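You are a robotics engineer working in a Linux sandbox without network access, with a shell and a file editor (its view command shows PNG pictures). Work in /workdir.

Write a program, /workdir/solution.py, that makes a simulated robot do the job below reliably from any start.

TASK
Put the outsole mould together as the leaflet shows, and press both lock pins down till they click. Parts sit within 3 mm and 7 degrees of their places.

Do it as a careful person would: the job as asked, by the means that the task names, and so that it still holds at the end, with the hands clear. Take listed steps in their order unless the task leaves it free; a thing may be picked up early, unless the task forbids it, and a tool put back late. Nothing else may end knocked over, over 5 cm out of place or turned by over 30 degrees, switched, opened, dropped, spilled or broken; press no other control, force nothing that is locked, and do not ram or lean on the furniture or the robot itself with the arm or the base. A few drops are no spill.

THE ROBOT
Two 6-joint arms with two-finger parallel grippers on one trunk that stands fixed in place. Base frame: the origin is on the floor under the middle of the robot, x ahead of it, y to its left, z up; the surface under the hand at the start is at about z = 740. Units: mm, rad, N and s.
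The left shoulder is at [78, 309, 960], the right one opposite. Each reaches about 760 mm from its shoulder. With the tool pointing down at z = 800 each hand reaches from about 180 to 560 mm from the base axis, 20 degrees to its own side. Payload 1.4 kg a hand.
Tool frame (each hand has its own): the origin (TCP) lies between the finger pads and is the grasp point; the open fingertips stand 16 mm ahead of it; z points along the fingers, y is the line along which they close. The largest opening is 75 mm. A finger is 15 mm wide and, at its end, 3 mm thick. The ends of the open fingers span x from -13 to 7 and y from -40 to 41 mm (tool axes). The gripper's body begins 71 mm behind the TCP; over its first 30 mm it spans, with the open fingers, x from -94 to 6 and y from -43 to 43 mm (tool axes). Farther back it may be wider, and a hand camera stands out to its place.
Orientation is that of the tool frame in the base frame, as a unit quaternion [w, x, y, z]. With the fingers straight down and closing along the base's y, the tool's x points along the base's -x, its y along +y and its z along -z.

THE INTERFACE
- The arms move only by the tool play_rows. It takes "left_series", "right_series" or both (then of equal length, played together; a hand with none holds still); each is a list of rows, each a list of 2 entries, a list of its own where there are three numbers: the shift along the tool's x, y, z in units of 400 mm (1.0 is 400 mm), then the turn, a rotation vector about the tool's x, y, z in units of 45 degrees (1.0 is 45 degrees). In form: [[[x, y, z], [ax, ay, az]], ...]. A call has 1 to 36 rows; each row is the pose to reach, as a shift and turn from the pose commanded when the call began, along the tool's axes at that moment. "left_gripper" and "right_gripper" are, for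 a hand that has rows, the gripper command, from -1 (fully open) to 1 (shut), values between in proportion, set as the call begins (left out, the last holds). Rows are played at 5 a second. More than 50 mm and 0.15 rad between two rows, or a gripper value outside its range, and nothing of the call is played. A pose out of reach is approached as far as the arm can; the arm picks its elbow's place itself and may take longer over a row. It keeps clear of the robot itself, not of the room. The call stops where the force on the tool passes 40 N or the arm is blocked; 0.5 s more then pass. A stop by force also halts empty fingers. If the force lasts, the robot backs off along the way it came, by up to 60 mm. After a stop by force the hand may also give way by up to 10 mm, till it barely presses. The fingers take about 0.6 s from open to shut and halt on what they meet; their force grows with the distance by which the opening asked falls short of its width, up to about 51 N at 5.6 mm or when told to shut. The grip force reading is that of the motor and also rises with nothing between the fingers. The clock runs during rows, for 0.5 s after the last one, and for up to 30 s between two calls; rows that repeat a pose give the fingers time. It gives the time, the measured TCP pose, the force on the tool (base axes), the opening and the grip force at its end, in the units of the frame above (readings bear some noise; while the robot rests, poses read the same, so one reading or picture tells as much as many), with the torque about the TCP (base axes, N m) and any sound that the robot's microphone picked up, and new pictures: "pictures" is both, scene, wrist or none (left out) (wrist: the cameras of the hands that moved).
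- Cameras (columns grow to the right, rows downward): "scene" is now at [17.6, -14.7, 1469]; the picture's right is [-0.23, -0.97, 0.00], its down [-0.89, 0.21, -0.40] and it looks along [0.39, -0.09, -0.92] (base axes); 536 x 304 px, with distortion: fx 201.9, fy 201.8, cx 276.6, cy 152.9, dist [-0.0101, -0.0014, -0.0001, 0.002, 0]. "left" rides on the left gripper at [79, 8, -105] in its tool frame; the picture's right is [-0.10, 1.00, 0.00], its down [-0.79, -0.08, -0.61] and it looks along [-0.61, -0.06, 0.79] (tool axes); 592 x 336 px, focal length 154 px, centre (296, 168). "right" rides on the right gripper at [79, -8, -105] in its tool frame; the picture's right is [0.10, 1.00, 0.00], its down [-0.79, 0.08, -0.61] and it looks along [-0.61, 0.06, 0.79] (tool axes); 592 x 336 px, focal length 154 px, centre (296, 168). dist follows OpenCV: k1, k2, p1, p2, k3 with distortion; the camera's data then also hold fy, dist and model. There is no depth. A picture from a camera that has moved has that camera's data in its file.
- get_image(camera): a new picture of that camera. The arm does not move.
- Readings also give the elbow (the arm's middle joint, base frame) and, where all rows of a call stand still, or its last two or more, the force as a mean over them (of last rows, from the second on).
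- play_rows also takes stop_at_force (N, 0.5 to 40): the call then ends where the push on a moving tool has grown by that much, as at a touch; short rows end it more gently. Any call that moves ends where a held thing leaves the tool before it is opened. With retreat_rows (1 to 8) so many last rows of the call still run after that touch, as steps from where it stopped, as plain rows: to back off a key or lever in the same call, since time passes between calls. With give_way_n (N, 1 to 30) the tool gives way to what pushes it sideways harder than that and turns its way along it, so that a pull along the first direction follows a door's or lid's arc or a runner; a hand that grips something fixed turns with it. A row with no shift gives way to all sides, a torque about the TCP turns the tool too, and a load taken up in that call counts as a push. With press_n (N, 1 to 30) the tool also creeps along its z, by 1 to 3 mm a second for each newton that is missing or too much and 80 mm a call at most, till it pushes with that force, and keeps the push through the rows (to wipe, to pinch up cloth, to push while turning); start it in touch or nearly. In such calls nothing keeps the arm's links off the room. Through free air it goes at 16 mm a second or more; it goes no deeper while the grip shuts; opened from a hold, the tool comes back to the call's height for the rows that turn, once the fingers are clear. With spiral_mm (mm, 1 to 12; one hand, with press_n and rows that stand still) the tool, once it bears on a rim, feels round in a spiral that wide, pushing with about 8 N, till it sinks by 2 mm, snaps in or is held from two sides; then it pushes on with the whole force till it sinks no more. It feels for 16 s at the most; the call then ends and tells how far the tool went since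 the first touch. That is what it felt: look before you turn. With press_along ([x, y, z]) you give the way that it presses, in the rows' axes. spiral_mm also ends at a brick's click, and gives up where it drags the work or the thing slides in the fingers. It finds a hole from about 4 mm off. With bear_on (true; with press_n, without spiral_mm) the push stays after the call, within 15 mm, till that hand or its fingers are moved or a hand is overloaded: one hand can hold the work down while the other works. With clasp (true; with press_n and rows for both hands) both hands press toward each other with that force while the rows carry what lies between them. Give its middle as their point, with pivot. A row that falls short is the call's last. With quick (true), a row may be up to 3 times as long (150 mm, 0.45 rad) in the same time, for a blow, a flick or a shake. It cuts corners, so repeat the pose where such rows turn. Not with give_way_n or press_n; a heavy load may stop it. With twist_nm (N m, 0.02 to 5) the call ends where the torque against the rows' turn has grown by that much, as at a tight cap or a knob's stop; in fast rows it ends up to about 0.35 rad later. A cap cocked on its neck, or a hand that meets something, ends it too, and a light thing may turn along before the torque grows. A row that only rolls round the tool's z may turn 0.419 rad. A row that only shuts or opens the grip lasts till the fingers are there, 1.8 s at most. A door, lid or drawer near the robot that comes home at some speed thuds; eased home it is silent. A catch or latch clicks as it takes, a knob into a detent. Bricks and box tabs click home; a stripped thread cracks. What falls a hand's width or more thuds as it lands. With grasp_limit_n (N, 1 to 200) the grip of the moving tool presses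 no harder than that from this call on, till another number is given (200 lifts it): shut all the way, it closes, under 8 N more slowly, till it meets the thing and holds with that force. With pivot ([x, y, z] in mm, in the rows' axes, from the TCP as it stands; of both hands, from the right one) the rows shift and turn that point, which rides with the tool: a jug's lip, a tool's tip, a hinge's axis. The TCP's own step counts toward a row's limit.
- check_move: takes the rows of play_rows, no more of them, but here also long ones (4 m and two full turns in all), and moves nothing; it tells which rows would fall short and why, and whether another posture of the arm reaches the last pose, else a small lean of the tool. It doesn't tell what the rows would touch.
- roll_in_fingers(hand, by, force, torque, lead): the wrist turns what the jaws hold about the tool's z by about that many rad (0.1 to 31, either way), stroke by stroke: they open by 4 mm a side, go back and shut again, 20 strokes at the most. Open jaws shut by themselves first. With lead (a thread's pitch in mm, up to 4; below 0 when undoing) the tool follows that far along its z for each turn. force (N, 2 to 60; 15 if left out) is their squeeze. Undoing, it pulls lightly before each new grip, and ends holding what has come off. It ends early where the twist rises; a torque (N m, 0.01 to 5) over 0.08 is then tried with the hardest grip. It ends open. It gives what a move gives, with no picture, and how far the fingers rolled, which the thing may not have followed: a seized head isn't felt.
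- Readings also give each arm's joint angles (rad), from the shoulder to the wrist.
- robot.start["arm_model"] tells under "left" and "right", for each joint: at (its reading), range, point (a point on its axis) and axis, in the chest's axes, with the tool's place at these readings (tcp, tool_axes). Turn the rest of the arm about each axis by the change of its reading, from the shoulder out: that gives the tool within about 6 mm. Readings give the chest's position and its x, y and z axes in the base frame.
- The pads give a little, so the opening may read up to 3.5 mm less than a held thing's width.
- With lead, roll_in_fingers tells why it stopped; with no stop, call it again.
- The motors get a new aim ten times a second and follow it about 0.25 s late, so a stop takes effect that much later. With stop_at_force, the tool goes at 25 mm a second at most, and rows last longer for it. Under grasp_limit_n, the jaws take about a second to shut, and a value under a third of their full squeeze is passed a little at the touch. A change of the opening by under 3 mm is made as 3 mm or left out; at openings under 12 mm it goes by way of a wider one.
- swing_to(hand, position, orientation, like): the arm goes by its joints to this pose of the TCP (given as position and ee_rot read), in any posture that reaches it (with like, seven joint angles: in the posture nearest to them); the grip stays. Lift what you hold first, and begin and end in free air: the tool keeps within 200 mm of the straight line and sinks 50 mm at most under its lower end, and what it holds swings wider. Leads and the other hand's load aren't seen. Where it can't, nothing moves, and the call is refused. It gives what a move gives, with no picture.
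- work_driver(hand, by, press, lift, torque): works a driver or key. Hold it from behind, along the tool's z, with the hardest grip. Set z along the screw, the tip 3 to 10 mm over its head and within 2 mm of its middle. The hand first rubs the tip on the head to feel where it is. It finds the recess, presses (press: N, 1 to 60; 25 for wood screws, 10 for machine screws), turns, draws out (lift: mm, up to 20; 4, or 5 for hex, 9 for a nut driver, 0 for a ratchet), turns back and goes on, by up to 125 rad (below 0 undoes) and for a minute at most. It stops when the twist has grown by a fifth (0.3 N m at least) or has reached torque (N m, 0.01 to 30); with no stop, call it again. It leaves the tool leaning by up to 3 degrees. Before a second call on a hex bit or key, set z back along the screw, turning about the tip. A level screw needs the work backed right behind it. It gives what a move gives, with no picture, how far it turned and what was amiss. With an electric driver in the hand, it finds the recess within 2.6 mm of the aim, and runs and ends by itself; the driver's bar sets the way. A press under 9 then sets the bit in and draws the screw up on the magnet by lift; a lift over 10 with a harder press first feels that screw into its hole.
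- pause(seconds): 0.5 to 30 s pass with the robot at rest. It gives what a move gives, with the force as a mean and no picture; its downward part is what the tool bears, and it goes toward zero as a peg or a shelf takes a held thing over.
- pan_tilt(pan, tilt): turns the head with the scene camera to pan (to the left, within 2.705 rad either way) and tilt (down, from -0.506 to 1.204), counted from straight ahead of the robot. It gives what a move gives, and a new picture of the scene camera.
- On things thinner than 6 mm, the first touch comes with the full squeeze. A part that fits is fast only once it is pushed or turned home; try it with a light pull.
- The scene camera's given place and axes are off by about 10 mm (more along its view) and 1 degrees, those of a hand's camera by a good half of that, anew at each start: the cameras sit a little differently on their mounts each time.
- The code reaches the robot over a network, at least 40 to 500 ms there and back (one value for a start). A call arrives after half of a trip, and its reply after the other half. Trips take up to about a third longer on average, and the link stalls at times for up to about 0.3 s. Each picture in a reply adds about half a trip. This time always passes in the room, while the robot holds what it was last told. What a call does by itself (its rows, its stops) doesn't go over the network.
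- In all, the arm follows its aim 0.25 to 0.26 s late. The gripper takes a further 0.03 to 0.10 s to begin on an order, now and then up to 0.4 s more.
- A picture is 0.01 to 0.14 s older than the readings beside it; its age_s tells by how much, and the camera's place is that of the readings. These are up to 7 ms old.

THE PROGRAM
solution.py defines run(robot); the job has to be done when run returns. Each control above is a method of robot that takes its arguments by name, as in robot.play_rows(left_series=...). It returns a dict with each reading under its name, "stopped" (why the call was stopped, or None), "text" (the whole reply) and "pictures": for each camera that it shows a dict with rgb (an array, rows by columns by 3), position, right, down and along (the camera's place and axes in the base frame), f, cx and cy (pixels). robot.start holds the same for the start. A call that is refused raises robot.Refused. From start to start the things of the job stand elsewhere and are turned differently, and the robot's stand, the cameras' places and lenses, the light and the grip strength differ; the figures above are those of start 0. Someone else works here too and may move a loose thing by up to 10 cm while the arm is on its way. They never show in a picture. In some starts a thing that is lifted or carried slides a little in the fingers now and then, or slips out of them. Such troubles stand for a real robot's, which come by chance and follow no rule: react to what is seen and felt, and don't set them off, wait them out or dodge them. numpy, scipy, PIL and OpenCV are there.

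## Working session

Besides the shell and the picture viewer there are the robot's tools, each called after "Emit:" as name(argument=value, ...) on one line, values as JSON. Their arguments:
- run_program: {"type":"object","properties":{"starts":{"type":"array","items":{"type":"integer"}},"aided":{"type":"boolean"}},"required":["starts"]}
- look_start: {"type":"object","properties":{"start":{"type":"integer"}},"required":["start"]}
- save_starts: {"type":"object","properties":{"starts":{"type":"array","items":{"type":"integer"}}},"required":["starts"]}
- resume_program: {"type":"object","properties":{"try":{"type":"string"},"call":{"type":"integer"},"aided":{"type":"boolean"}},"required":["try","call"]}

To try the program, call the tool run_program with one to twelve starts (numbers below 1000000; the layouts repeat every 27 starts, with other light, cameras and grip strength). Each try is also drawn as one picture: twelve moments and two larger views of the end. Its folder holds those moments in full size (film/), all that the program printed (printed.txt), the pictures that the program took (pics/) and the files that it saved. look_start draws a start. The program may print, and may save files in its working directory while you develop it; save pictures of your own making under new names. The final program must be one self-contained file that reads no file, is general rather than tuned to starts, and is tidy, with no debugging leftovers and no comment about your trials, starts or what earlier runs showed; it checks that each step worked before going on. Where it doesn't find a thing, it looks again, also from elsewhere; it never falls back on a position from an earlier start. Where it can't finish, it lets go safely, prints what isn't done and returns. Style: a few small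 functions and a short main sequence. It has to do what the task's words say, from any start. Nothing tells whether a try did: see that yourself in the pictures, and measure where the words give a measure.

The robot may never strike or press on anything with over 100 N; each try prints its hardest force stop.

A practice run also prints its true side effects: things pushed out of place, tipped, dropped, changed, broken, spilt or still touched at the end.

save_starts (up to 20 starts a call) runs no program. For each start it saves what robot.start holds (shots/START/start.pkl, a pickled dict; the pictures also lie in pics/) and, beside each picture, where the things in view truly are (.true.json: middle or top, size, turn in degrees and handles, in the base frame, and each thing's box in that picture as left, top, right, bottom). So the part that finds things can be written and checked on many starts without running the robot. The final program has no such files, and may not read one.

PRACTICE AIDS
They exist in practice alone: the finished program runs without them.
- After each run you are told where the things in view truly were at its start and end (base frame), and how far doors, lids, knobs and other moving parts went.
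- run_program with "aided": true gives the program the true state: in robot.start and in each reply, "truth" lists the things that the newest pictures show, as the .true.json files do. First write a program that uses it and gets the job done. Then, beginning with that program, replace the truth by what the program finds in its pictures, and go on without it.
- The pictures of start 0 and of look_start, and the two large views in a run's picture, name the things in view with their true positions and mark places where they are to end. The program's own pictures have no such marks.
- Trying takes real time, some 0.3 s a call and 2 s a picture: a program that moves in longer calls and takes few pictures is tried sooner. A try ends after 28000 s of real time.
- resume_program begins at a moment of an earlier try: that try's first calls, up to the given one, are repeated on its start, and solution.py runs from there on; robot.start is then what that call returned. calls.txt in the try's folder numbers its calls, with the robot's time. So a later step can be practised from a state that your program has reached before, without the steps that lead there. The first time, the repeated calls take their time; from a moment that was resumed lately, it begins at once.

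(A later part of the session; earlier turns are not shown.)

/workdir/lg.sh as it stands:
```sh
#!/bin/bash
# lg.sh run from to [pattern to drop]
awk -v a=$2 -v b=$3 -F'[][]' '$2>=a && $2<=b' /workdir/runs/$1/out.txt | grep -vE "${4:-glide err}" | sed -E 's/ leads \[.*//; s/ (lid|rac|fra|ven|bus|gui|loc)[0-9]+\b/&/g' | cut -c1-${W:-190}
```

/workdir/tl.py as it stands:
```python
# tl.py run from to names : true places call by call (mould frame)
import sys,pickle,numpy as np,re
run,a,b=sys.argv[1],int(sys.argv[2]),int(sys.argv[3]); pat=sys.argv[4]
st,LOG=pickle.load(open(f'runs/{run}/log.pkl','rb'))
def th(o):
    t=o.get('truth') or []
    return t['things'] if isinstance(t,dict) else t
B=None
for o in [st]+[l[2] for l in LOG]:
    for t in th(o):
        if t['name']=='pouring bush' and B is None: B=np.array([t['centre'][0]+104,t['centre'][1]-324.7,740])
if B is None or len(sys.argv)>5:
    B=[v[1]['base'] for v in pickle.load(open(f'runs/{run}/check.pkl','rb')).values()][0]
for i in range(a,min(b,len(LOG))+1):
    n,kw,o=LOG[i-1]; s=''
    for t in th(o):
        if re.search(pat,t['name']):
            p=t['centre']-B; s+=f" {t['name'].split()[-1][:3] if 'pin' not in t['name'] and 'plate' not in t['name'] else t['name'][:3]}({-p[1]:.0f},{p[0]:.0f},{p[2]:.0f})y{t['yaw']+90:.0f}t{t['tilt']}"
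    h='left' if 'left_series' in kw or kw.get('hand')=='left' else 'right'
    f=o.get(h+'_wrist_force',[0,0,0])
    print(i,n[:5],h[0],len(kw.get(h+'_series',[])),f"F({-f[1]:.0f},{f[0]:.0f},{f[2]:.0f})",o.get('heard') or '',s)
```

```bash
cd /workdir && grep -E '@|TROUB|Error' runs/053_start6/out.txt | cut -c1-120
```

```text
[9] @ 0 [3 -2 4] F(-1,-1)y0 L(-2,-1)y0 V(56,-1)y-45 V(-68,-2)y-30 B(-38,-2)y-14 
[10] @ 1 [-3 0 2] F(-1,-1)y0 L(-1,-2)y0 V(56,-1)y-45 V(-68,-2)y-30 B(-38,-2)y-14 
[11] @ 2 [2 -8 6] F(-1,-1)y0 L(-1,0)y0 V(57,0)y-45 V(-67,0)y-30 B(-37,0)y-14 
[12] @ 3 [0 -1 4] F(-1,-1)y0 L(-1,0)y0 V(57,0)y-45 V(-67,0)y-30 B(-37,0)y-14 
[13] @ 4 [2 -3 2] F(-1,-1)y0 L(-1,0)y0 V(57,1)y-45 V(-67,0)y-30 B(-37,0)y-14 
[14] @ 5 [-1 5 0] F(-1,-1)y0 L(-1,-2)y0 V(57,-1)y-45 V(-67,-2)y-30 B(-37,-2)y-14 
[15] @ 6 [-2 5 3] F(0,-1)y0 L(0,-3)y0 V(57,-2)y-45 V(-67,-2)y-30 B(-36,-2)y-14 
[16] @ 7 [4 -5 4] F(-1,-1)y0 L(-1,-2)y0 V(57,-1)y-45 V(-67,-2)y-30 B(-37,-2)y-14 
[17] @ 8 [0 2 2] F(-1,-1)y0 L(-1,-2)y0 V(57,-2)y-45 V(-67,-2)y-30 B(-37,-2)y-14 
[18] @ 9 [-4 3 3] F(0,-1)y0 L(0,-2)y0 V(57,-2)y-45 V(-66,-2)y-30 B(-36,-2)y-14 
[19] @ 10 [0 5 3] F(0,-1)y0 L(0,-2)y0 V(57,-2)y-45 V(-66,-2)y-30 B(-36,-2)y-14 
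[20] @ 11 [4 -3 5] F(0,-1)y0 L(0,-2)y0 V(57,-2)y-45 V(-67,-2)y-30 B(-36,-2)y-14 
[21] @ 12 [3 -7 5] F(0,-1)y0 L(0,-2)y0 V(57,-1)y-45 V(-67,-2)y-30 B(-36,-2)y-14 
[22] @ 13 [-2 4 3] F(0,-1)y0 L(0,-2)y0 V(57,-2)y-45 V(-67,-2)y-30 B(-36,-2)y-14 
[23] @ 14 [1 -5 4] F(0,-1)y0 L(0,-1)y0 V(57,-1)y-45 V(-67,-1)y-30 B(-36,-1)y-14 
[24] @ 15 [0 2 2] F(0,-1)y0 L(0,-1)y0 V(57,-1)y-45 V(-67,-1)y-30 B(-36,-1)y-14 
[25] @ 16 [-3 3 3] F(0,-1)y0 L(0,-1)y0 V(57,-1)y-45 V(-67,-1)y-30 B(-36,-1)y-14 
[26] @ 17 [3 -4 4] F(0,-1)y0 L(0,-1)y0 V(57,0)y-45 V(-67,-1)y-30 B(-36,-1)y-14 
[27] @ 18 [-1 1 1] F(0,-1)y0 L(0,-1)y0 V(57,0)y-45 V(-67,-1)y-30 B(-36,-1)y-14 
[28] @ 19 [2 -3 2] F(0,-1)y0 L(0,-1)y0 V(57,0)y-45 V(-67,-1)y-30 B(-36,-1)y-14 
[29] @ 20 [0 1 3] F(0,-1)y0 L(0,-3)y0 V(57,-2)y-45 V(-66,-2)y-30 B(-36,-2)y-14 
[30] @ 21 [1 -2 2] F(0,-1)y0 L(0,-2)y0 V(57,-2)y-45 V(-66,-2)y-30 B(-36,-2)y-14 
[31] @ 22 [1 4 0] F(0,-1)y0 L(0,-3)y0 V(57,-2)y-45 V(-66,-2)y-30 B(-36,-2)y-14 
[32] @ 23 [-2 4 0] F(0,-1)y0 L(0,-3)y0 V(58,-2)y-45 V(-66,-2)y-30 B(-36,-2)y-14 
[33] @ 24 [0 0 0] F(0,-1)y0 L(0,-3)y0 V(58,-2)y-45 V(-66,-2)y-30 B(-36,-2)y-14 
[34] @ 25 [3 2 2] F(0,-1)y0 L(0,-3)y0 V(58,-2)y-45 V(-66,-2)y-30 B(-36,-2)y-14 
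[35] @ 26 [3 -1 4] F(0,-1)y0 L(-1,-3)y0 V(57,-2)y-45 V(-67,-2)y-30 B(-37,-2)y-14 
[36] @ 27 [0 -1 3] F(0,-1)y0 L(-1,-1)y0 V(57,-1)y-45 V(-67,-1)y-30 B(-37,-1)y-14 
[37] @ 28 [0 1 1] F(0,-1)y0 L(0,-1)y0 V(57,-1)y-45 V(-66,-1)y-30 B(-36,-1)y-14 
[38] @ 29 [-1 5 0] F(0,-1)y0 L(0,-3)y0 V(57,-2)y-45 V(-66,-2)y-30 B(-36,-2)y-14 
[39] @ 30 [2 2 2] F(0,-1)y0 L(-1,-3)y0 V(57,-2)y-45 V(-67,-2)y-30 B(-37,-2)y-14 
[40] @ 31 [-4 5 -1] F(0,-1)y0 L(0,-3)y0 V(57,-2)y-46 V(-66,-2)y-30 B(-36,-2)y-14 
[41] @ 32 [0 7 1] F(0,-1)y0 L(-1,-3)y0 V(57,-2)y-46 V(-67,-2)y-30 B(-36,-2)y-14 
[42] @ 33 [-1 6 3] F(0,-1)y0 L(-1,-3)y0 V(57,-2)y-46 V(-67,-2)y-30 B(-36,-2)y-14 
[43] @ 34 [2 0 6] F(0,-1)y0 L(-1,-3)y0 V(57,-2)y-46 V(-67,-2)y-30 B(-37,-2)y-14 
[44] @ 35 [0 -1 3] F(0,-1)y0 L(-1,-3)y0 V(57,-2)y-46 V(-67,-2)y-30 B(-37,-2)y-14 
[45] @ 36 [0 -5 6] F(0,-1)y0 L(0,-2)y0 V(57,-2)y-46 V(-66,-2)y-30 B(-36,-2)y-14 
[46] @ 37 [4 -3 5] F(0,-1)y0 L(0,-2)y0 V(57,-2)y-46 V(-67,-2)y-30 B(-36,-2)y-14 
[47] @ 38 [5 -3 7] F(0,-1)y0 L(0,-2)y0 V(57,-2)y-46 V(-67,-2)y-30 B(-36,-2)y-14 
[48] @ 39 [-4 1 1] F(0,-1)y0 L(0,-2)y0 V(57,-2)y-46 V(-67,-2)y-30 B(-36,-2)y-14 
```

```bash
cd /workdir && W=230 ./lg.sh 050_start2 800 872 'glide err|creep' | sed -E 's/ (bas|rac|ven|bus|gui|fra)[0-9]+//g; s/G\([^ ]* //; s/V\([^ ]* //g' | cut -c1-175
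```

```text
[801]  grip 0 moved [0.5 -0.6 -1. ] w 18.6 T [-198.5 -158.4 20. ]
[802] look l [-199. -159. 20.] inn [-0.1 -0.1 -0. ] loc56 q3 0.1 | lock pin [-212.4 -210.1 10.1] up [12.5 55.9] yaw -175.4 err [-1.9 0.1 -0.1]
[804] look l [-199. -157. 50.] inn [-0. 0.6 -0.4] lid48 loc64 q3 0.1 | lock pin [-212.2 -208.1 40.4] up [12.5 55.9] yaw -172.7 err [-1.7 0.1 0.1]
[804] == thread
[806] look l [-123. -10. 138.] inn [-1. -0.6 0.2] lid72 loc64 q3 1.0 | lock pin [-122.1 1.3 84.3] up [0.9 -1.7] yaw 75.7 err [-1.9 0.4 1.2]
[808] look r [-41. -25. 165.] inn [-0.3 -0. -0.1] lid56 loc94 q3 -0.5 | lock pin [-122.1 1. 84.2] up [0.9 -1.7] yaw 75.7 err [-2. 0.1 1.2]
[811] look r [-41. -26. 164.] inn [-0. -0.3 -0.2] lid52 loc99 q3 -0.5 | lock pin [-119. 2.5 68. ] up [0. -2.1] yaw 75.4 err [-2.3 0.4 1. ]
[812] look l [-120. -9. 121.] inn [0.3 0.7 1. ] lid60 loc71 loc71 q3 1.0 | lock pin [-118.4 2.3 67.3] up [0.5 -2.3] yaw 75.4 err [-1.4 0.1 0.2]
[817] look r [-41. -26. 163.] inn [-0.3 -0.2 0.6] lid56 loc84 q3 -0.5 | lock pin [-119.5 -0.8 59.3] up [-0.1 -0.4] yaw 75.3 err [-1.8 0. 1.3]
[818] look l [-121. -11. 113.] inn [0.2 -0.4 -0.7] lid55 loc78 loc81 q3 1.0 | lock pin [-119.2 -1.3 58.2] up [-0. -0.4] yaw 75.3 err [-1.5 -0.4 0.2]
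[818] == steered lock pin [-119.2 -1.3 58.2] up [-0. -0.4] yaw 75.3 err [-1.5 -0.4 0.2] L(-118,-1,59)t1 
[819]  urge lag [0.6 2.6 4.6] [0.6 -0.3 -0. ] F [0.1 -0.4 2.8] lock pin [-118.3 2.4 54.7] up [-0.2 -1.4] yaw 75.3 err [-0.7 -0.3 -0.3] L(-118,2,56)t1 
[822] look r [-40. -27. 162.] inn [-0.2 -0.5 -0.2] lid59 loc73 q3 -0.5 | lock pin [-118.5 2.2 60.7] up [-0. -0.7] yaw 75.3 err [-0.8 -0.1 -0.3]
[823] look l [-120. -7. 116.] inn [0.1 -0.5 -0.8] lid57 loc71 loc79 q3 1.0 | lock pin [-118.2 2.9 61.6] up [0.1 -1.2] yaw 75.4 err [-1.5 -0.7 0.6]
[826] look r [-41. -27. 161.] inn [-0.2 -0.2 0.3] lid57 loc76 q3 -0.5 | lock pin [-118.8 0.5 59.9] up [0.2 -0.8] yaw 75.4 err [-1. -0.9 -0.1]
[827] look l [-121. -9. 115.] inn [0.1 0.5 0.7] lid59 loc78 loc80 q3 1.0 | lock pin [-118.7 0.8 60.3] up [0.1 -1. ] yaw 75.4 err [-1. -0.7 0.3]
[827] == steered lock pin [-118.7 0.8 60.3] up [0.1 -1. ] yaw 75.4 err [-1. -0.7 0.3] L(-118,1,61)t1 
[828]  urge lag [0.5 2.1 4.8] [1.1 -0.4 -0.2] F [-0.6 -0.8 5.3] lock pin [-118.2 3.9 55. ] up [-0.3 -1.9] yaw 75.1 err [-0.7 -0.1 -0. ] L(-118,3,56)t1 
[831] look r [-41. -28. 161.] inn [0.2 0.2 0.4] lid54 loc76 q3 -0.5 | lock pin [-119.1 2.7 61.6] up [0.2 -0.6] yaw 75.2 err [-1.3 -0.6 0.6]
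[832] look l [-120. -7. 116.] inn [0.8 -0. 0.1] lid56 loc57 loc79 q3 1.0 | lock pin [-118.3 2.9 61.7] up [0.3 -1. ] yaw 75.2 err [-0.4 -0.6 0.7]
[844] look r [-41. -28. 159.] inn [-0. -0.4 -0.1] lid51 loc72 q3 -0.5 | lock pin [-119.1 0.6 59.3] up [0.2 -0.7] yaw 75.4 err [-0.3 -0.7 -0.7]
[845] look l [-122. -9. 115.] inn [-0.4 -0.1 0.1] lid55 loc64 loc79 q3 1.0 | lock pin [-119.3 1.1 60.3] up [0. -1.1] yaw 75.3 err [-0.5 -0.5 0.3]
[845] == steered lock pin [-119.3 1.1 60.3] up [0. -1.1] yaw 75.3 err [-0.5 -0.5 0.3] L(-119,1,61)t1 
[846]  urge lag [0.3 1.3 4.5] [0.8 -0.2 -0.2] F [-1.1 -4.7 4.3] lock pin [-118.5 3.7 54.6] up [-0.1 -1.6] yaw 75.2 err [-0.8 -0.1 -0.4] L(-118,3,56)t2 
[849] look r [-41. -29. 159.] inn [-0.1 -0.4 -0.4] lid53 loc78 q3 -0.5 | lock pin [-119. 2.2 60.5] up [0.2 -0.6] yaw 75.2 err [-1.2 -1.1 0.5]
[850] look l [-121. -7. 116.] inn [0.3 -0.5 -0.6] lid55 loc60 loc80 q3 1.0 | lock pin [-118.6 2.5 61. ] up [0.1 -1. ] yaw 75.1 err [-0.8 -1. 0. ]
[850] == steered lock pin [-118.6 2.5 61. ] up [0.1 -1. ] yaw 75.1 err [-0.8 -1. 0. ] L(-118,3,62)t1 
[851]  urge lag [0.6 2.9 5.7] [1.1 -0.1 0.1] F [-0.9 -0.3 2.2] lock pin [-118.3 6. 55.9] up [0. -1.9] yaw 75.4 err [0.5 -1. -1.2] L(-119,6,58)t2 
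[854] look r [-41. -29. 158.] inn [-0.6 -0.2 1. ] lid49 loc77 q3 -0.5 | lock pin [-118.3 6.2 63. ] up [0.1 -2. ] yaw 75.3 err [0.5 -0.8 -1. ]
[855] look l [-121. -4. 119.] inn [-0.3 0.3 0.5] lid50 loc54 loc74 q3 1.0 | lock pin [-118.5 7.7 64.1] up [0.2 -2.5] yaw 75.6 err [-0.7 -0.6 0.1]
[867] look r [-41. -29. 158.] inn [0.1 -0.6 -0.8] lid50 loc90 q3 -0.5 | lock pin [-118.6 1.1 59.7] up [0.3 0.1] yaw 75.4 err [-0.8 -0.8 0.7]
[868] look l [-121. -8. 114.] inn [0.1 0.5 0.7] lid52 loc65 loc80 q3 1.0 | lock pin [-118.5 1.7 59.8] up [0.2 -0.3] yaw 75.3 err [-0.6 -0.5 0.8]
[868] == steered lock pin [-118.5 1.7 59.8] up [0.2 -0.3] yaw 75.3 err [-0.6 -0.5 0.8] L(-118,2,60)t1 
[869]  urge lag [0.7 1.1 5.6] [0.7 -0.2 -0.2] F [0.8 -2.8 5.6] lock pin [-118.2 3.8 55.8] up [-0. -1.5] yaw 75.2 err [-0.5 0.1 0.8] L(-118,3,56)t2 
[871] TROUBLE the lock pin does not go in
[872] == recover 18.6
```

```bash
cd /workdir && W=200 ./lg.sh 050_start0 762 890 'glide err|urge|creep' | sed -E 's/ (rac|ven|bus|loc|hee|arc|bal|toe|sta|fil)[0-9]+//g' | cut -c1-170; python3 tl.py 050_start0 870 888 'frame|mould lid|guide' | cut -c1-150
```

```text
[762] look r [11. -20. 134.] inn [0. 0.5 0.2] bas89 lid85 gui87 gui78 fra63 q3 -0.2 | 
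[762] == seated True frame [0.5 -0.8 28.2] yaw -0.0 up [0.1 0. ] true err [-0.8 -0. 0.2] yaw 0 tilt 0
[762] ===== done frame [0. -0. 28.] yaw 0.0 up [0. -0.] true err [-1.3 0.8 0. ] yaw 0 tilt 0
[762] ===== 9 lid t 1809.7
[765] look l [-252. -92. 191.] inn [-0.2 -0.1 -0.1] bas97 fra70 q3 -0.2 | 
[765]  recognise [-239. -55. 0.] lid@90:0.97 lid@-90:0.53 lid@125:0.12 -> lid [-239. -57. 0.] yaw 90.0 up [0. 0.] true err [-2. -1. 0.] yaw 92 tilt 0
[765] == plan lid [-238.7 -56.2 0. ] yaw 92.0 up [0. 0.] true err [-1.7 -0.2 0. ] yaw 92 tilt 0 | l c11.5 w13 p50/50 y97/5 o25 tilt0.00 -> lid [0. -0. 50.] 0.3s
[767] look l [-238. -69. 61.] inn [0.3 0.6 0.9] bas90 gui99 fra76 lid66 q3 0.7 | 
[771] look l [-238. -68. 45.] inn [-0.1 -0.2 -0.5] bas92 gui91 lid64 q3 0.7 | 
[775] look l [-238. -67. 28.] inn [-0.1 -0.3 -0.1] bas69 gui83 lid72 q3 0.7 | 
[777]  grip 0 moved [-0.1 -2.1 -0.6] w 13.7 T [-237.8 -69.6 27.1]
[778] look l [-237. -70. 27.] inn [0.4 0. -0. ] bas71 gui87 lid26 q3 0.7 | lid [-238.6 -56.3 0.5] up [-1.2 0.3] yaw 93.0 err [-1.9 0.8 0.5]
[780] look l [-236. -69. 58.] inn [0.4 -0.2 -0.8] bas88 gui88 fra79 lid29 q3 0.7 | lid [-236.9 -55.3 31.8] up [-1.1 -0.5] yaw 92.9 err [-1.2 0.6 0.8]
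[780] == feel lid [0. 1.] -12 0 goal [0. -0. 50.]
[782] look l [-18. -9. 123.] inn [-2.3 2.7 -4.4] bas14 fra0 lid41 q3 -0.2 | lid [-4.6 -1.9 98.1] up [0.1 -13.4] yaw 0.3 err [-1.9 3.3 -2.4]
[785] look l [-18. -14. 104.] inn [0.6 2.6 1.2] bas13 fra7 lid39 q3 -0.2 | lid [-5.6 -7.9 78.7] up [1.1 -11.7] yaw 0.3 err [-1.6 5.8 -1.7]
[790] look l [-13. -19. 91.] inn [-0.4 -3.2 -4.3] bas56 fra63 lid45 q3 -0.2 | lid [-0.6 -12.8 66. ] up [0.6 -10.7] yaw 0.3 err [-0.8 2.2 -3.4]
[792] look l [-10. -18. 97.] inn [2.7 -3.6 0.9] bas54 lid44 q3 -0.2 | lid [3.6 -11.9 72. ] up [-0.3 -11.7] yaw -0.3 err [0.2 -1.2 -4.4]
[798] look l [-18. 5. 93.] inn [-1.6 2.4 5. ] bas84 fra2 lid40 q3 -0.6 | lid [-6. 6.9 66.6] up [1.3 -1. ] yaw 1.7 err [2.1 0.4 1.5]
[798] == sunk False [-6. 6.9 16.6] true err [2.1 0.4 1.5] yaw 6 tilt 2
[799] == feel lid [0. 1.] -12 0 goal [0. -0. 50.]
[802] look l [-27. -14. 94.] inn [-5.6 5.2 -5.1] bas50 lid46 q3 -0.2 | lid [-14.8 -8.2 68.3] up [2.3 -10.5] yaw 1.6 err [-5.5 5.8 -4. ]
[804] look l [-11. -14. 101.] inn [2.4 0.6 2.1] bas27 fra6 lid41 q3 -0.2 | lid [2.7 -7.8 75.7] up [-0.3 -12.7] yaw -0.5 err [-2.6 6.7 -1.7]
[808] look l [-14. -17. 92.] inn [-0.5 -2. -5.1] bas60 fra26 lid42 q3 -0.2 | lid [-0.7 -11.1 66.5] up [0.3 -11.4] yaw -0.3 err [-2.9 4.7 -5.8]
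[815] look l [0. -9. 87.] inn [13. -6.5 8.5] bas53 gui68 fra12 lid25 q3 -0.6 | lid [14. -8.1 61.5] up [-0.9 -0.6] yaw -1.5 err [12.5 -2.5 0.5]
[815] == sunk False [14. -8.1 11.5] true err [12.5 -2.5 0.5] yaw 4 tilt 5
[816] == feel lid [0. 1.] -12 1.5 goal [0. -0. 50.]
[819] look l [-24. -12. 105.] inn [-0.5 0.5 -0.1] bas7 fra4 lid26 q3 -0.2 | lid [-10.6 -5.3 79.8] up [-0.1 -11.2] yaw 1.3 err [4.1 -1.5 1.5]
[824] look l [-13. -8. 104.] inn [-2. 2.9 1.1] bas5 fra3 lid25 q3 -0.2 | lid [0.3 -1.2 79.6] up [-1. -13.3] yaw 0.3 err [1.8 3.1 4.1]
[829] look l [-14. -8. 104.] inn [-1.8 2.3 0.8] bas10 fra4 lid25 q3 -0.2 | lid [-0.2 -0.8 79.8] up [-0.9 -13.4] yaw 0.2 err [0.3 4.4 4.3]
[829] TROUBLE something is in the way of the left hand
[829] == recover 13.7
[835] look l [-236. -75. 42.] inn [-0.2 -0.1 0.3] bas89 gui94 lid20 q3 0.7 | lid [-237. -62. 16.3] up [0.1 0.5] yaw 91.8 err [-2. 1.1 1.3]
[838]  grip 21.7 moved [-0.3 -0.2 -0.6] w 21.6 T [-231.4 -58.6 33.7]
[841] look l [-231. -59. 66.] inn [0.3 0.7 0.6] bas91 gui76 fra78 lid9 q3 0.7 | 
[843] look l [-260. -76. 187.] inn [0.2 -0.5 -0.7] bas99 fra67 q3 -0.3 | 
[843]  recognise [-232. -46. 0.] lid@95:0.98 lid@-85:0.52 lid@-50:0.12 -> lid [-232.3 -46.4 0. ] yaw 95.0 up [0. 0.] true err [-2.4 0.6 0. ] yaw 96 tilt 0
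[843] == plan lid [-231.9 -46.9 -0. ] yaw 95.8 up [-0. 0.] true err [-2. 0.1 -0. ] yaw 96 tilt 0 | l c11.6 w13 p50/50 y101/5 o25 tilt0.00 -> lid [0. -0. 50.] 0.0s
[845] look l [-234. -60. 59.] inn [1. 0.5 1. ] bas87 gui78 fra72 lid65 q3 0.6 | 
[848] look l [-232. -59. 44.] inn [-1. -0.6 -1.5] bas97 gui89 lid63 q3 0.6 | 
[853] look l [-230. -58. 29.] inn [-0.1 0.7 0.7] bas78 gui82 lid64 q3 0.6 | 
[855]  grip 0 moved [0.1 -0.5 -0.4] w 13.7 T [-229.8 -58.3 28.2]
[856] look l [-230. -59. 28.] inn [-0.3 -0.3 -0.1] bas72 gui81 lid28 q3 0.6 | lid [-231.9 -46.9 0.4] up [-1.2 0.3] yaw 96.6 err [-1.2 0.1 0.4]
[858] look l [-230. -59. 58.] inn [0.6 -0.2 -1. ] bas86 gui86 fra69 lid33 q3 0.6 | lid [-231.9 -46.8 31. ] up [-0.8 -0.3] yaw 96.6 err [-1.2 0.2 1. ]
[858] == feel lid [0. 1.] -12 0 goal [0. -0. 50.]
[860] look l [-16. -9. 126.] inn [-1.7 3.2 -1.9] bas16 fra7 lid32 q3 -0.2 | lid [-3.9 -2. 99.2] up [0.2 -13.5] yaw 0.5 err [-1.1 4.2 0.7]
[863] look l [-19. -18. 96.] inn [-2.3 1.3 -5.8] bas56 fra26 lid41 q3 -0.2 | lid [-8.4 -11.7 69.3] up [1.5 -10.8] yaw 0.4 err [-4.3 4.3 -5. ]
[866] look l [-8. -18. 102.] inn [4.2 -4. 2.7] bas48 lid37 q3 -0.2 | lid [4.5 -11.8 75.2] up [-0.7 -11.9] yaw -0.8 err [1. -0.2 -2.1]
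[871] look l [-13. -16. 100.] inn [0.2 -1. 2.5] bas84 lid39 q3 -0.2 | lid [-1.2 -9.9 73.2] up [0.4 -11.6] yaw 0.6 err [0.6 -0.2 0.9]
[878] look l [-9. -2. 85.] inn [-1. 3.2 -1.9] bas50 gui10 fra6 lid24 q3 -0.6 | lid [2.6 -1.1 57.8] up [-0.3 -0.6] yaw -0.8 err [1.2 2.5 -3.2]
[878] == sunk True [2.6 -1.1 7.8] true err [1.2 2.5 -3.2] yaw 3 tilt 5
[879]  grip 21.7 moved [-0.2 -0.3 -0.2] w 21.6 T [-9.4 -2.2 84.7]
[882] look l [-10. -7. 113.] inn [0.8 -2.8 3.6] bas82 fra30 lid36 q3 -0.7 | 
[884] look l [-22. -32. 142.] inn [0.2 -0.1 1.5] bas79 gui75 fra22 lid49 q3 -0.3 | 
[884] == seated False lid [2.9 -2.9 59.3] yaw 0.3 up [2.9 -4.4] true err [2.4 0.8 -0.7] yaw 3 tilt 5
[884] == plan lid [2.9 -2.9 59.3] yaw 0.3 up [2.9 -4.4] true err [2.4 0.8 -0.7] yaw 3 tilt 5 | r c4.6 w36 p29/25 y89/90 o48 tilt0.05 -> lid [0. -0. 50.] 0.0s
[887] look r [12. -8. 124.] inn [2. 0.8 -0.4] bas88 gui57 fra5 lid30 q3 -0.3 | 
[887] TROUBLE the lid is not where it was
[887] == recover 47.7
870 play_ l 2 F(4,5,-4)   fra(0,-1,39)y0t0 lid(-2,-13,87)y5t12 gui(-94,0,40)y-11t0 gui(94,0,40)y-11t0
871 play_ l 1 F(4,5,-4)   fra(0,-1,39)y0t0 lid(-2,-13,87)y5t12 gui(-94,0,40)y-11t0 gui(94,0,40)y-11t0
872 play_ l 17 F(-2,-8,2)   fra(0,1,39)y0t0 lid(-1,-7,80)y4t11 gui(-94,1,40)y-11t3 gui(94,1,40)y-9t3
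873 play_ l 9 F(1,0,4)   fra(0,1,39)y0t0 lid(-1,-5,81)y4t1 gui(-94,1,40)y-11t3 gui(94,1,40)y-11t3
874 play_ l 7 F(-1,-3,4)   fra(0,0,39)y0t0 lid(0,-5,76)y4t4 gui(-94,1,40)y-11t3 gui(94,1,40)y-11t3
875 play_ l 7 F(1,1,7)   fra(0,1,39)y0t0 lid(1,-5,76)y4t5 gui(-94,1,40)y-11t3 gui(94,1,40)y-10t3
876 play_ l 21 F(1,2,3)   fra(0,0,39)y0t0 lid(1,-4,76)y3t5 gui(-94,0,40)y-11t1 gui(94,1,40)y-11t3
877 swing l 0 F(0,-1,-0)   fra(0,0,39)y0t0 lid(1,-4,76)y3t5 gui(-94,0,40)y-11t0 gui(94,1,40)y-11t3
878 play_ l 1 F(-2,-2,-0)   fra(0,0,39)y0t0 lid(1,-4,76)y3t5 gui(-94,0,40)y-11t0 gui(94,1,40)y-11t3
879 play_ l 5 F(1,1,1)   fra(0,0,39)y0t0 lid(1,-5,75)y3t5 gui(-94,0,40)y-11t0 gui(94,1,40)y-11t2
880 play_ l 5 F(-0,-1,-2)   fra(0,0,39)y0t0 lid(1,-5,75)y3t5 gui(-94,0,40)y-11t0 gui(94,1,40)y-11t2
881 swing l 0 F(3,7,0)   fra(0,0,39)y0t0 lid(1,-5,75)y3t5 gui(-94,0,40)y-11t0 gui(94,1,40)y-11t2
882 play_ l 1 F(3,4,1)   fra(0,0,39)y0t0 lid(1,-5,75)y3t5 gui(-94,0,40)y-11t0 gui(94,1,40)y-11t2
883 play_ l 15 F(1,2,1)   fra(0,0,39)y0t0 lid(1,-5,75)y3t5 gui(-94,0,40)y-11t0 gui(94,1,40)y-11t2
884 play_ l 1 F(1,2,-1)   fra(0,0,39)y0t0 lid(1,-5,75)y3t5 gui(-94,0,40)y-11t0 gui(94,1,40)y-11t2
885 play_ l 33 F(-1,3,0)   fra(0,0,39)y0t0 lid(1,-5,75)y3t5 gui(-94,0,40)y-11t0 gui(94,1,40)y-11t2
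886 play_ r 31 F(-0,1,2)   fra(0,0,39)y0t0 lid(1,-5,75)y3t5 gui(-94,0,40)y-11t0 gui(94,1,40)y-11t2
887 play_ r 1 F(-1,0,2)   fra(0,0,39)y0t0 lid(1,-5,75)y3t5 gui(94,1,40)y-11t2
888 pause r 0 F(0,-0,2)   fra(0,0,39)y0t0 lid(1,-5,75)y3t5 gui(94,1,40)y-11t2
```

```bash
cd /workdir && python3 tl.py 050_start0 775 800 'mould lid' | cut -c1-90 | awk 'NR%3==1'; cat mont.py | head -20; python3 - <<'E'
import cv2,numpy as np
ims=[cv2.imread(f'/workdir/runs/050_start0/o{n:04d}.jpg') for n in (775,780,782,790)]
cv2.imwrite('/workdir/v/a.jpg',cv2.resize(np.vstack([np.hstack(ims[:2]),np.hstack(ims[2:])]),None,fx=.75,fy=.75,interpolation=cv2.INTER_AREA))
E
```

```text
775 play_ l 1 F(1,2,-2)   lid(-237,-56,15)y92t0
778 play_ l 1 F(1,2,0)   lid(-237,-57,15)y97t0
781 play_ l 32 F(-3,-5,-2)   lid(-3,-9,115)y4t13
784 swing l 0 F(1,2,-1)   lid(-4,-16,95)y5t11
787 play_ l 2 F(2,4,-4)   lid(1,-15,87)y5t11
790 play_ l 1 F(2,4,-4)   lid(0,-18,84)y5t10
793 play_ l 17 F(2,-2,1)   lid(-4,4,84)y5t12
796 play_ l 21 F(3,6,2)   lid(-7,5,81)y6t2
799 play_ l 4 F(-0,-1,-5)   lid(-8,7,87)y6t2
import sys, cv2, numpy as np
def mont(files, out, cols=2, scale=1.0, crop=None, label=True):
    ims=[]
    for f in files:
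        im=cv2.imread(f) if isinstance(f,str) else f
        if crop: im=im[crop[1]:crop[3],crop[0]:crop[2]]
        im=cv2.resize(im,None,fx=scale,fy=scale,interpolation=cv2.INTER_CUBIC)
        if label and isinstance(f,str): cv2.putText(im,f[-34:],(3,12),0,0.45,(0,255,255),1)
        ims.append(im)
    h=max(i.shape[0] for i in ims); w=max(i.shape[1] for i in ims)
    rows=(len(ims)+cols-1)//cols
    M=np.zeros((rows*h,cols*w,3),np.uint8)
    for k,i in enumerate(ims):
        M[k//cols*h:k//cols*h+i.shape[0],k%cols*w:k%cols*w+i.shape[1]]=i
    cv2.imwrite(out,M)
if __name__=='__main__':
    out=sys.argv[1]; cols=int(sys.argv[2]); scale=float(sys.argv[3]); a=sys.argv[4:]
    crop=None
    if ',' in a[0]: crop=[int(x) for x in a[0].split(',')]; a=a[1:]
    mont(a,out,cols,scale,crop)
```

View /workdir/v/a.jpg

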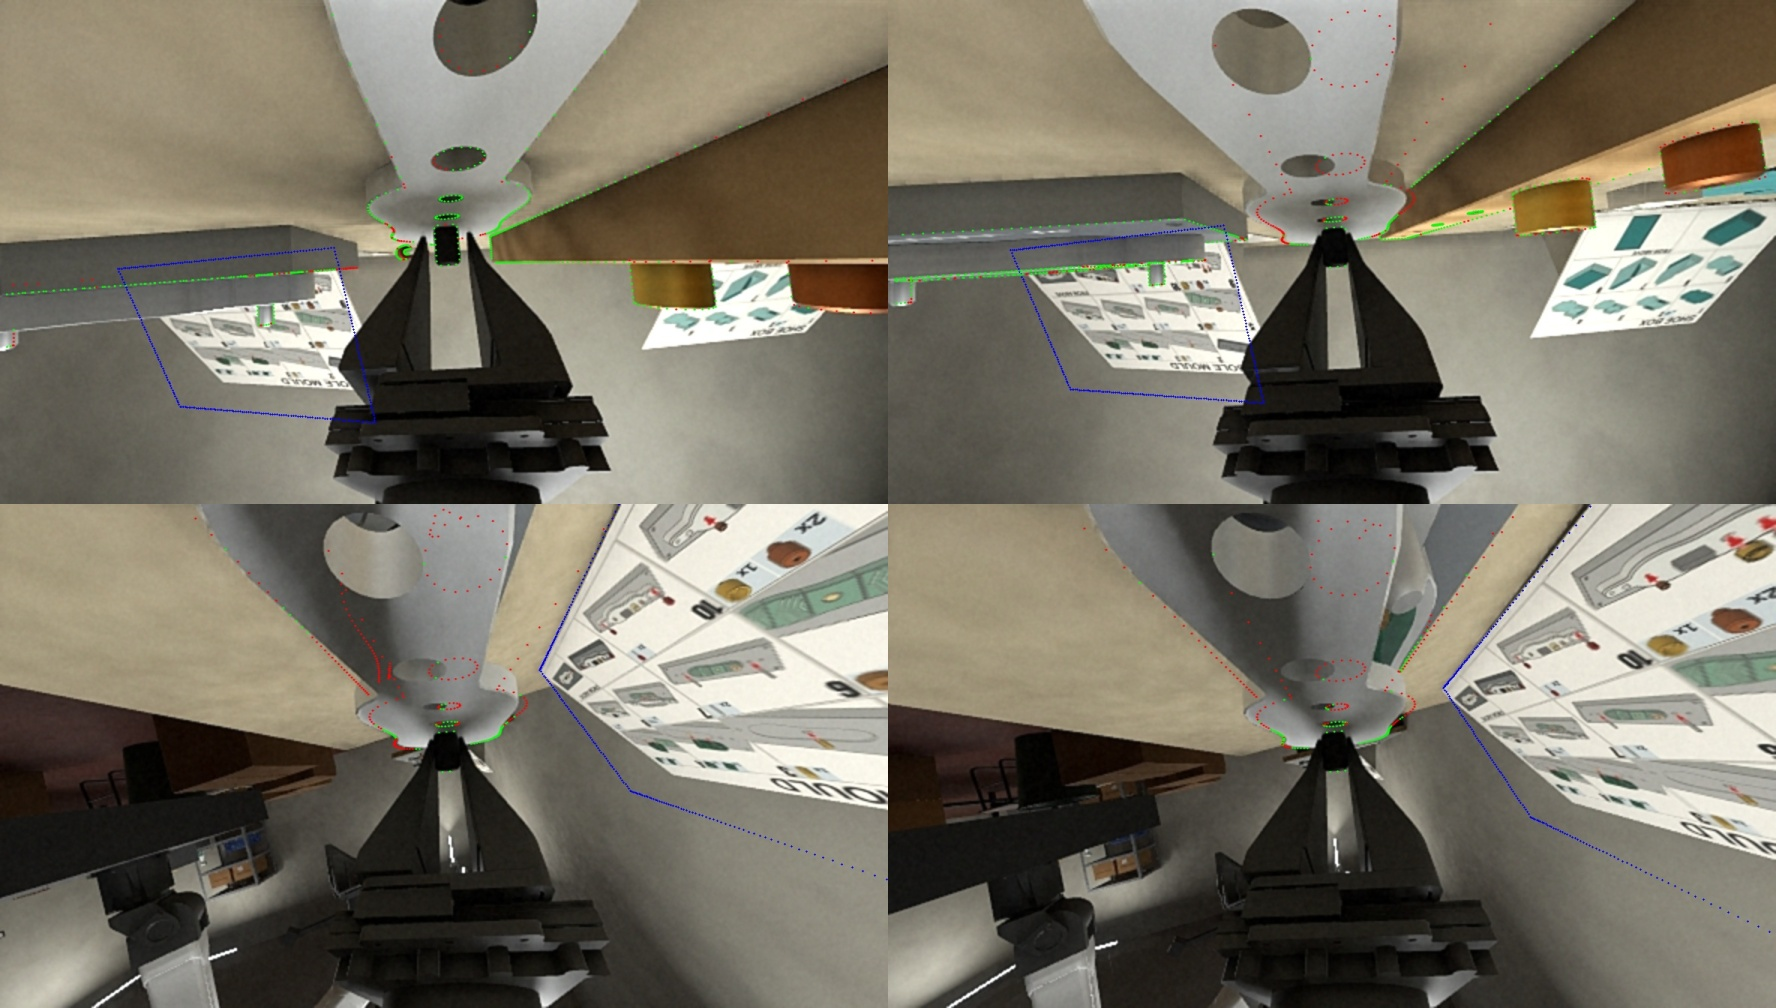

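```bash
cd /workdir && W=220 ./lg.sh 050_start7 140 195 'glide err|creep' | sed -E 's/ (rac|ven|bus|loc|bal|toe|fil|lid|fra|gui)[0-9]+//g' | cut -c1-165; python3 tl.py 050_start7 160 170 'heel t|arch|stamp' | cut -c1-150
```

```text
[140] look r [70. -115. 49.] inn [0.7 -0.5 -0.7] bas86 arc60 hee64 q3 0.8 | 
[142] look r [47. -84. 61.] inn [-0.6 0.6 0. ] bas85 sta82 arc92 q3 -0.2 | 
[142]  recognise [70. -107. 0.] heel@90:0.94 heel@-10:0.65 heel@-175:0.58 -> heel [70.1 -113.7 0. ] yaw 90.0 up [0. 0.] true err [0.6 -0.6 0. ] yaw 89 tilt 0
[142] == plan heel [70.6 -113.6 -0. ] yaw 88.7 up [0. 0.] true err [1.1 -0.5 -0. ] yaw 89 tilt 0 | l c5.3 w43 p10/10 y89/-0 o55 tilt0.00 -> heel [-53. -0. 23.] 0.2s
[146] look l [71. -114. 60.] inn [0.1 -0.6 -1.1] bas86 hee65 q3 -0.3 | 
[148] look l [71. -114. 42.] inn [0.2 0.6 0.6] bas84 hee61 q3 -0.3 | 
[150] look l [70. -115. 24.] inn [-0.4 -0.1 -0.2] bas84 hee36 q3 -0.2 | 
[152]  grip 0 moved [-1. -1.1 -3.3] w 43.2 T [69. -116.4 20.6]
[153] look l [69. -117. 20.] inn [-0.2 -0.2 -0.4] bas88 hee36 q3 -0.2 | heel [69.3 -113.7 -0.3] up [0. 0.1] yaw 88.7 err [0.8 -0.6 -0.3]
[155] look l [68. -117. 48.] inn [0.1 0.2 0.2] bas83 hee42 q3 -0.3 | heel [68.4 -114.1 27.7] up [0.3 0.4] yaw 88.6 err [0. -1. -0.3]
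[155] == feel heel [-0. -1.] 5 0 goal [-52.6 -0. 23. ]
[157] look l [-62. 6. 76.] inn [0. 0.1 0. ] bas78 arc73 hee84 q3 -0.2 | heel [-58.4 7.2 56. ] up [0.1 -4.3] yaw 0.3 err [-0.7 -0.6 -0. ]
[160] look l [-61. 6. 62.] inn [-0.4 0. -0.2] bas79 sta74 arc71 hee93 q3 -0.2 | heel [-58.1 7.2 41.9] up [-0.1 -4.3] yaw -0.0 err [-0.4 -0.5 -0.1]
[163] look l [-60. 7. 52.] inn [-0.1 0.3 -0.1] bas75 sta96 arc71 hee85 q3 -0.2 | heel [-56.8 8.8 31.3] up [-0.4 -4.7] yaw -0.0 err [-1.2 -0. -0.7]
[164]  urge lag [2.3 4.9 -1.7] [1. -0.8 -0.3] F [1.8 7.1 1.1] heel [-50. 2.1 26.2] up [-0.9 -5.5] yaw -0.3 err [-0.4 -1.9 -0.9] 
[165]  urge lag [0.8 3.8 4. ] [0.6 -0.3 0.1] F [1.1 -2.2 6.2] heel [-51.6 4.1 27. ] up [-0.3 -0.6] yaw 0.1 err [-2. 1.1 -1. ] 
[166]  urge lag [1.5 3. 5.9] [0.6 -0.3 0. ] F [-2.1 -2.9 7. ] heel [-51. 3.2 26.9] up [-0.3 -0.6] yaw 0.0 err [-1.3 0.3 -1.1] 
[167]  urge lag [-0.6 -0.1 2.2] [-0.1 0.1 -0.1] F [-3.5 -5.5 5.1] heel [-53.3 -0.1 26.2] up [0.1 0.1] yaw -0.1 err [-0.5 0.1 -0.8] 
[169] look l [-57. -0. 47.] inn [-0.4 -0. -0.3] bas77 sta89 arc66 hee99 q3 -0.3 | heel [-53.9 -0.4 26.2] up [-0.1 0.3] yaw 0.1 err [-1.2 -0.1 -0.8]
[169] == sunk False [-1.3 -0.4 3.2] true err [-1.2 -0.1 -0.8] yaw 0 tilt 0
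[170] == feel heel [0. 1.] 5 0 goal [-52.6 -0. 23. ]
[173] look l [-60. -8. 63.] inn [0.2 -0.5 -0.3] bas75 sta95 arc85 hee86 q3 -0.4 | heel [-57.1 -9.7 42.5] up [0.5 4.8] yaw -0.5 err [-1.2 -0.6 -0.5]
[175] look l [-59. -6. 54.] inn [0.7 0.2 0.5] bas70 sta89 arc72 hee90 q3 -0.4 | heel [-56.4 -7.7 33.2] up [0.2 4.5] yaw -0.3 err [-0.6 -0.6 -0.8]
[176]  urge lag [2.1 -4.6 -1.3] [-1.1 -0.7 0.1] F [-3.3 -8.7 2.9] heel [-50.3 -1.9 26.5] up [-0.7 5.6] yaw 0.1 err [-0.7 1.5 -0.6] 
[177]  urge lag [1.8 -2.7 3.7] [-1. -0.8 -0.1] F [-0.1 0.8 7.6] heel [-50.5 -3.1 26.8] up [-0.8 1. ] yaw -0.0 err [-0.9 0.3 -1.2] 
[178]  urge lag [1.7 -3.2 5.3] [-1.1 -0.7 0. ] F [-0.3 1.1 8.7] heel [-50.6 -3.6 26.3] up [-0.7 1.1] yaw 0.0 err [-1. -0.2 -1.7] 
[179]  urge lag [0. -0.9 2.6] [-0.3 0.2 -0.2] F [-4.2 -4.5 4.7] heel [-52.6 -1. 25.9] up [0.2 0.3] yaw -0.2 err [-0.8 -0.8 -1.1] 
[181] look l [-56. -0. 47.] inn [-0.1 -0.1 -0.5] bas67 sta90 arc63 hee97 q3 -0.3 | heel [-52.9 -0.6 26.2] up [0.2 0.3] yaw -0.1 err [-1.1 -0.3 -0.8]
[181] == sunk False [-0.3 -0.6 3.2] true err [-1.1 -0.3 -0.8] yaw 0 tilt 1
[182] == feel heel [-0. -1.] 5 0.0 goal [-52.6 -0. 23. ]
[185] look l [-60. 4. 60.] inn [-0.2 0.1 -0.1] bas77 sta92 arc72 hee92 q3 -0.2 | heel [-57.5 5.9 39.9] up [0.3 -3.8] yaw 0.1 err [-0.7 0.2 -1.1]
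[187] look l [-59. 6. 54.] inn [0.1 -0.3 0.1] bas79 sta87 arc82 hee92 q3 -0.2 | heel [-56.2 8. 34. ] up [-0.3 -4.8] yaw -0.0 err [-0.5 0.2 -1.1]
[188]  urge lag [2.8 4.4 -1.8] [0.9 -1. -0.4] F [0.6 7.8 1.3] heel [-49.5 1.6 26.1] up [-1. -5.4] yaw -0.4 err [0.1 -1.3 -1. ] 
[189]  urge lag [1.3 2.1 3. ] [0.3 -0.3 0. ] F [-2.3 -2.9 7. ] heel [-51.2 2.2 26. ] up [-0.3 -0.3] yaw 0.0 err [-1.5 -0.7 -2. ] 
[190]  urge lag [2. 1.7 5. ] [0.3 -0.4 -0. ] F [-0.7 -1.8 7.6] heel [-50.5 1.8 26. ] up [-0.4 -0.2] yaw -0.0 err [-0.8 -1.1 -2. ] 
[191]  urge lag [-0.4 -0.5 2.6] [-0.4 0.3 -0.1] F [-3.5 -4.9 4.3] heel [-53.1 -0.7 25.6] up [0.3 0.4] yaw -0.1 err [0.7 -0.4 -1.4] 
[193] look l [-57. -0. 47.] inn [-1.3 0.3 -0.3] bas76 sta82 arc63 hee99 q3 -0.3 | heel [-54.3 -0. 26.1] up [0.4 0.4] yaw 0.0 err [-0.4 0.2 -0.9]
[193] == sunk False [-1.7 -0. 3.1] true err [-0.4 0.2 -0.9] yaw 0 tilt 1
[194] == feel heel [0. 1.] 5 -0.0 goal [-52.6 -0. 23. ]
160 play_ l 1 F(-0,1,-1)   hee(-58,7,54)y0t5 arc(-10,1,30)y-1t0 sta(-10,1,26)y-87t0
161 play_ l 3 F(-1,1,1)   hee(-57,9,44)y0t5 arc(-10,1,30)y-1t0 sta(-10,1,26)y-87t0
162 play_ l 2 F(2,3,-2)   hee(-56,8,44)y0t5 arc(-10,1,30)y-1t0 sta(-10,1,26)y-87t0
163 play_ l 1 F(1,4,-1)   hee(-56,8,44)y0t5 arc(-10,1,30)y-1t0 sta(-10,1,26)y-87t0
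164 play_ l 19 F(2,7,1)   hee(-50,3,39)y0t6 arc(-10,1,30)y0t0 sta(-10,1,26)y-84t0
165 play_ l 9 F(1,-2,6)   hee(-50,3,40)y0t1 arc(-9,1,30)y0t0 sta(-9,1,27)y-82t1
166 play_ l 7 F(-2,-3,7)   hee(-50,3,40)y0t1 arc(-9,1,30)y0t0 sta(-10,1,27)y-81t0
167 play_ l 20 F(-4,-6,5)   hee(-53,0,39)y0t0 arc(-9,1,30)y0t0 sta(-9,1,26)y-78t0
168 swing l 0 F(-2,-2,-0)   hee(-53,0,39)y0t0 arc(-9,1,30)y0t0 sta(-9,1,26)y-78t0
169 play_ l 1 F(-1,-2,-0)   hee(-53,0,39)y0t0 arc(-9,1,30)y0t0 sta(-9,1,26)y-78t0
170 play_ l 3 F(-1,-1,-3)   hee(-55,-2,44)y0t1 arc(-9,1,30)y0t0 sta(-9,1,26)y-78t0
```

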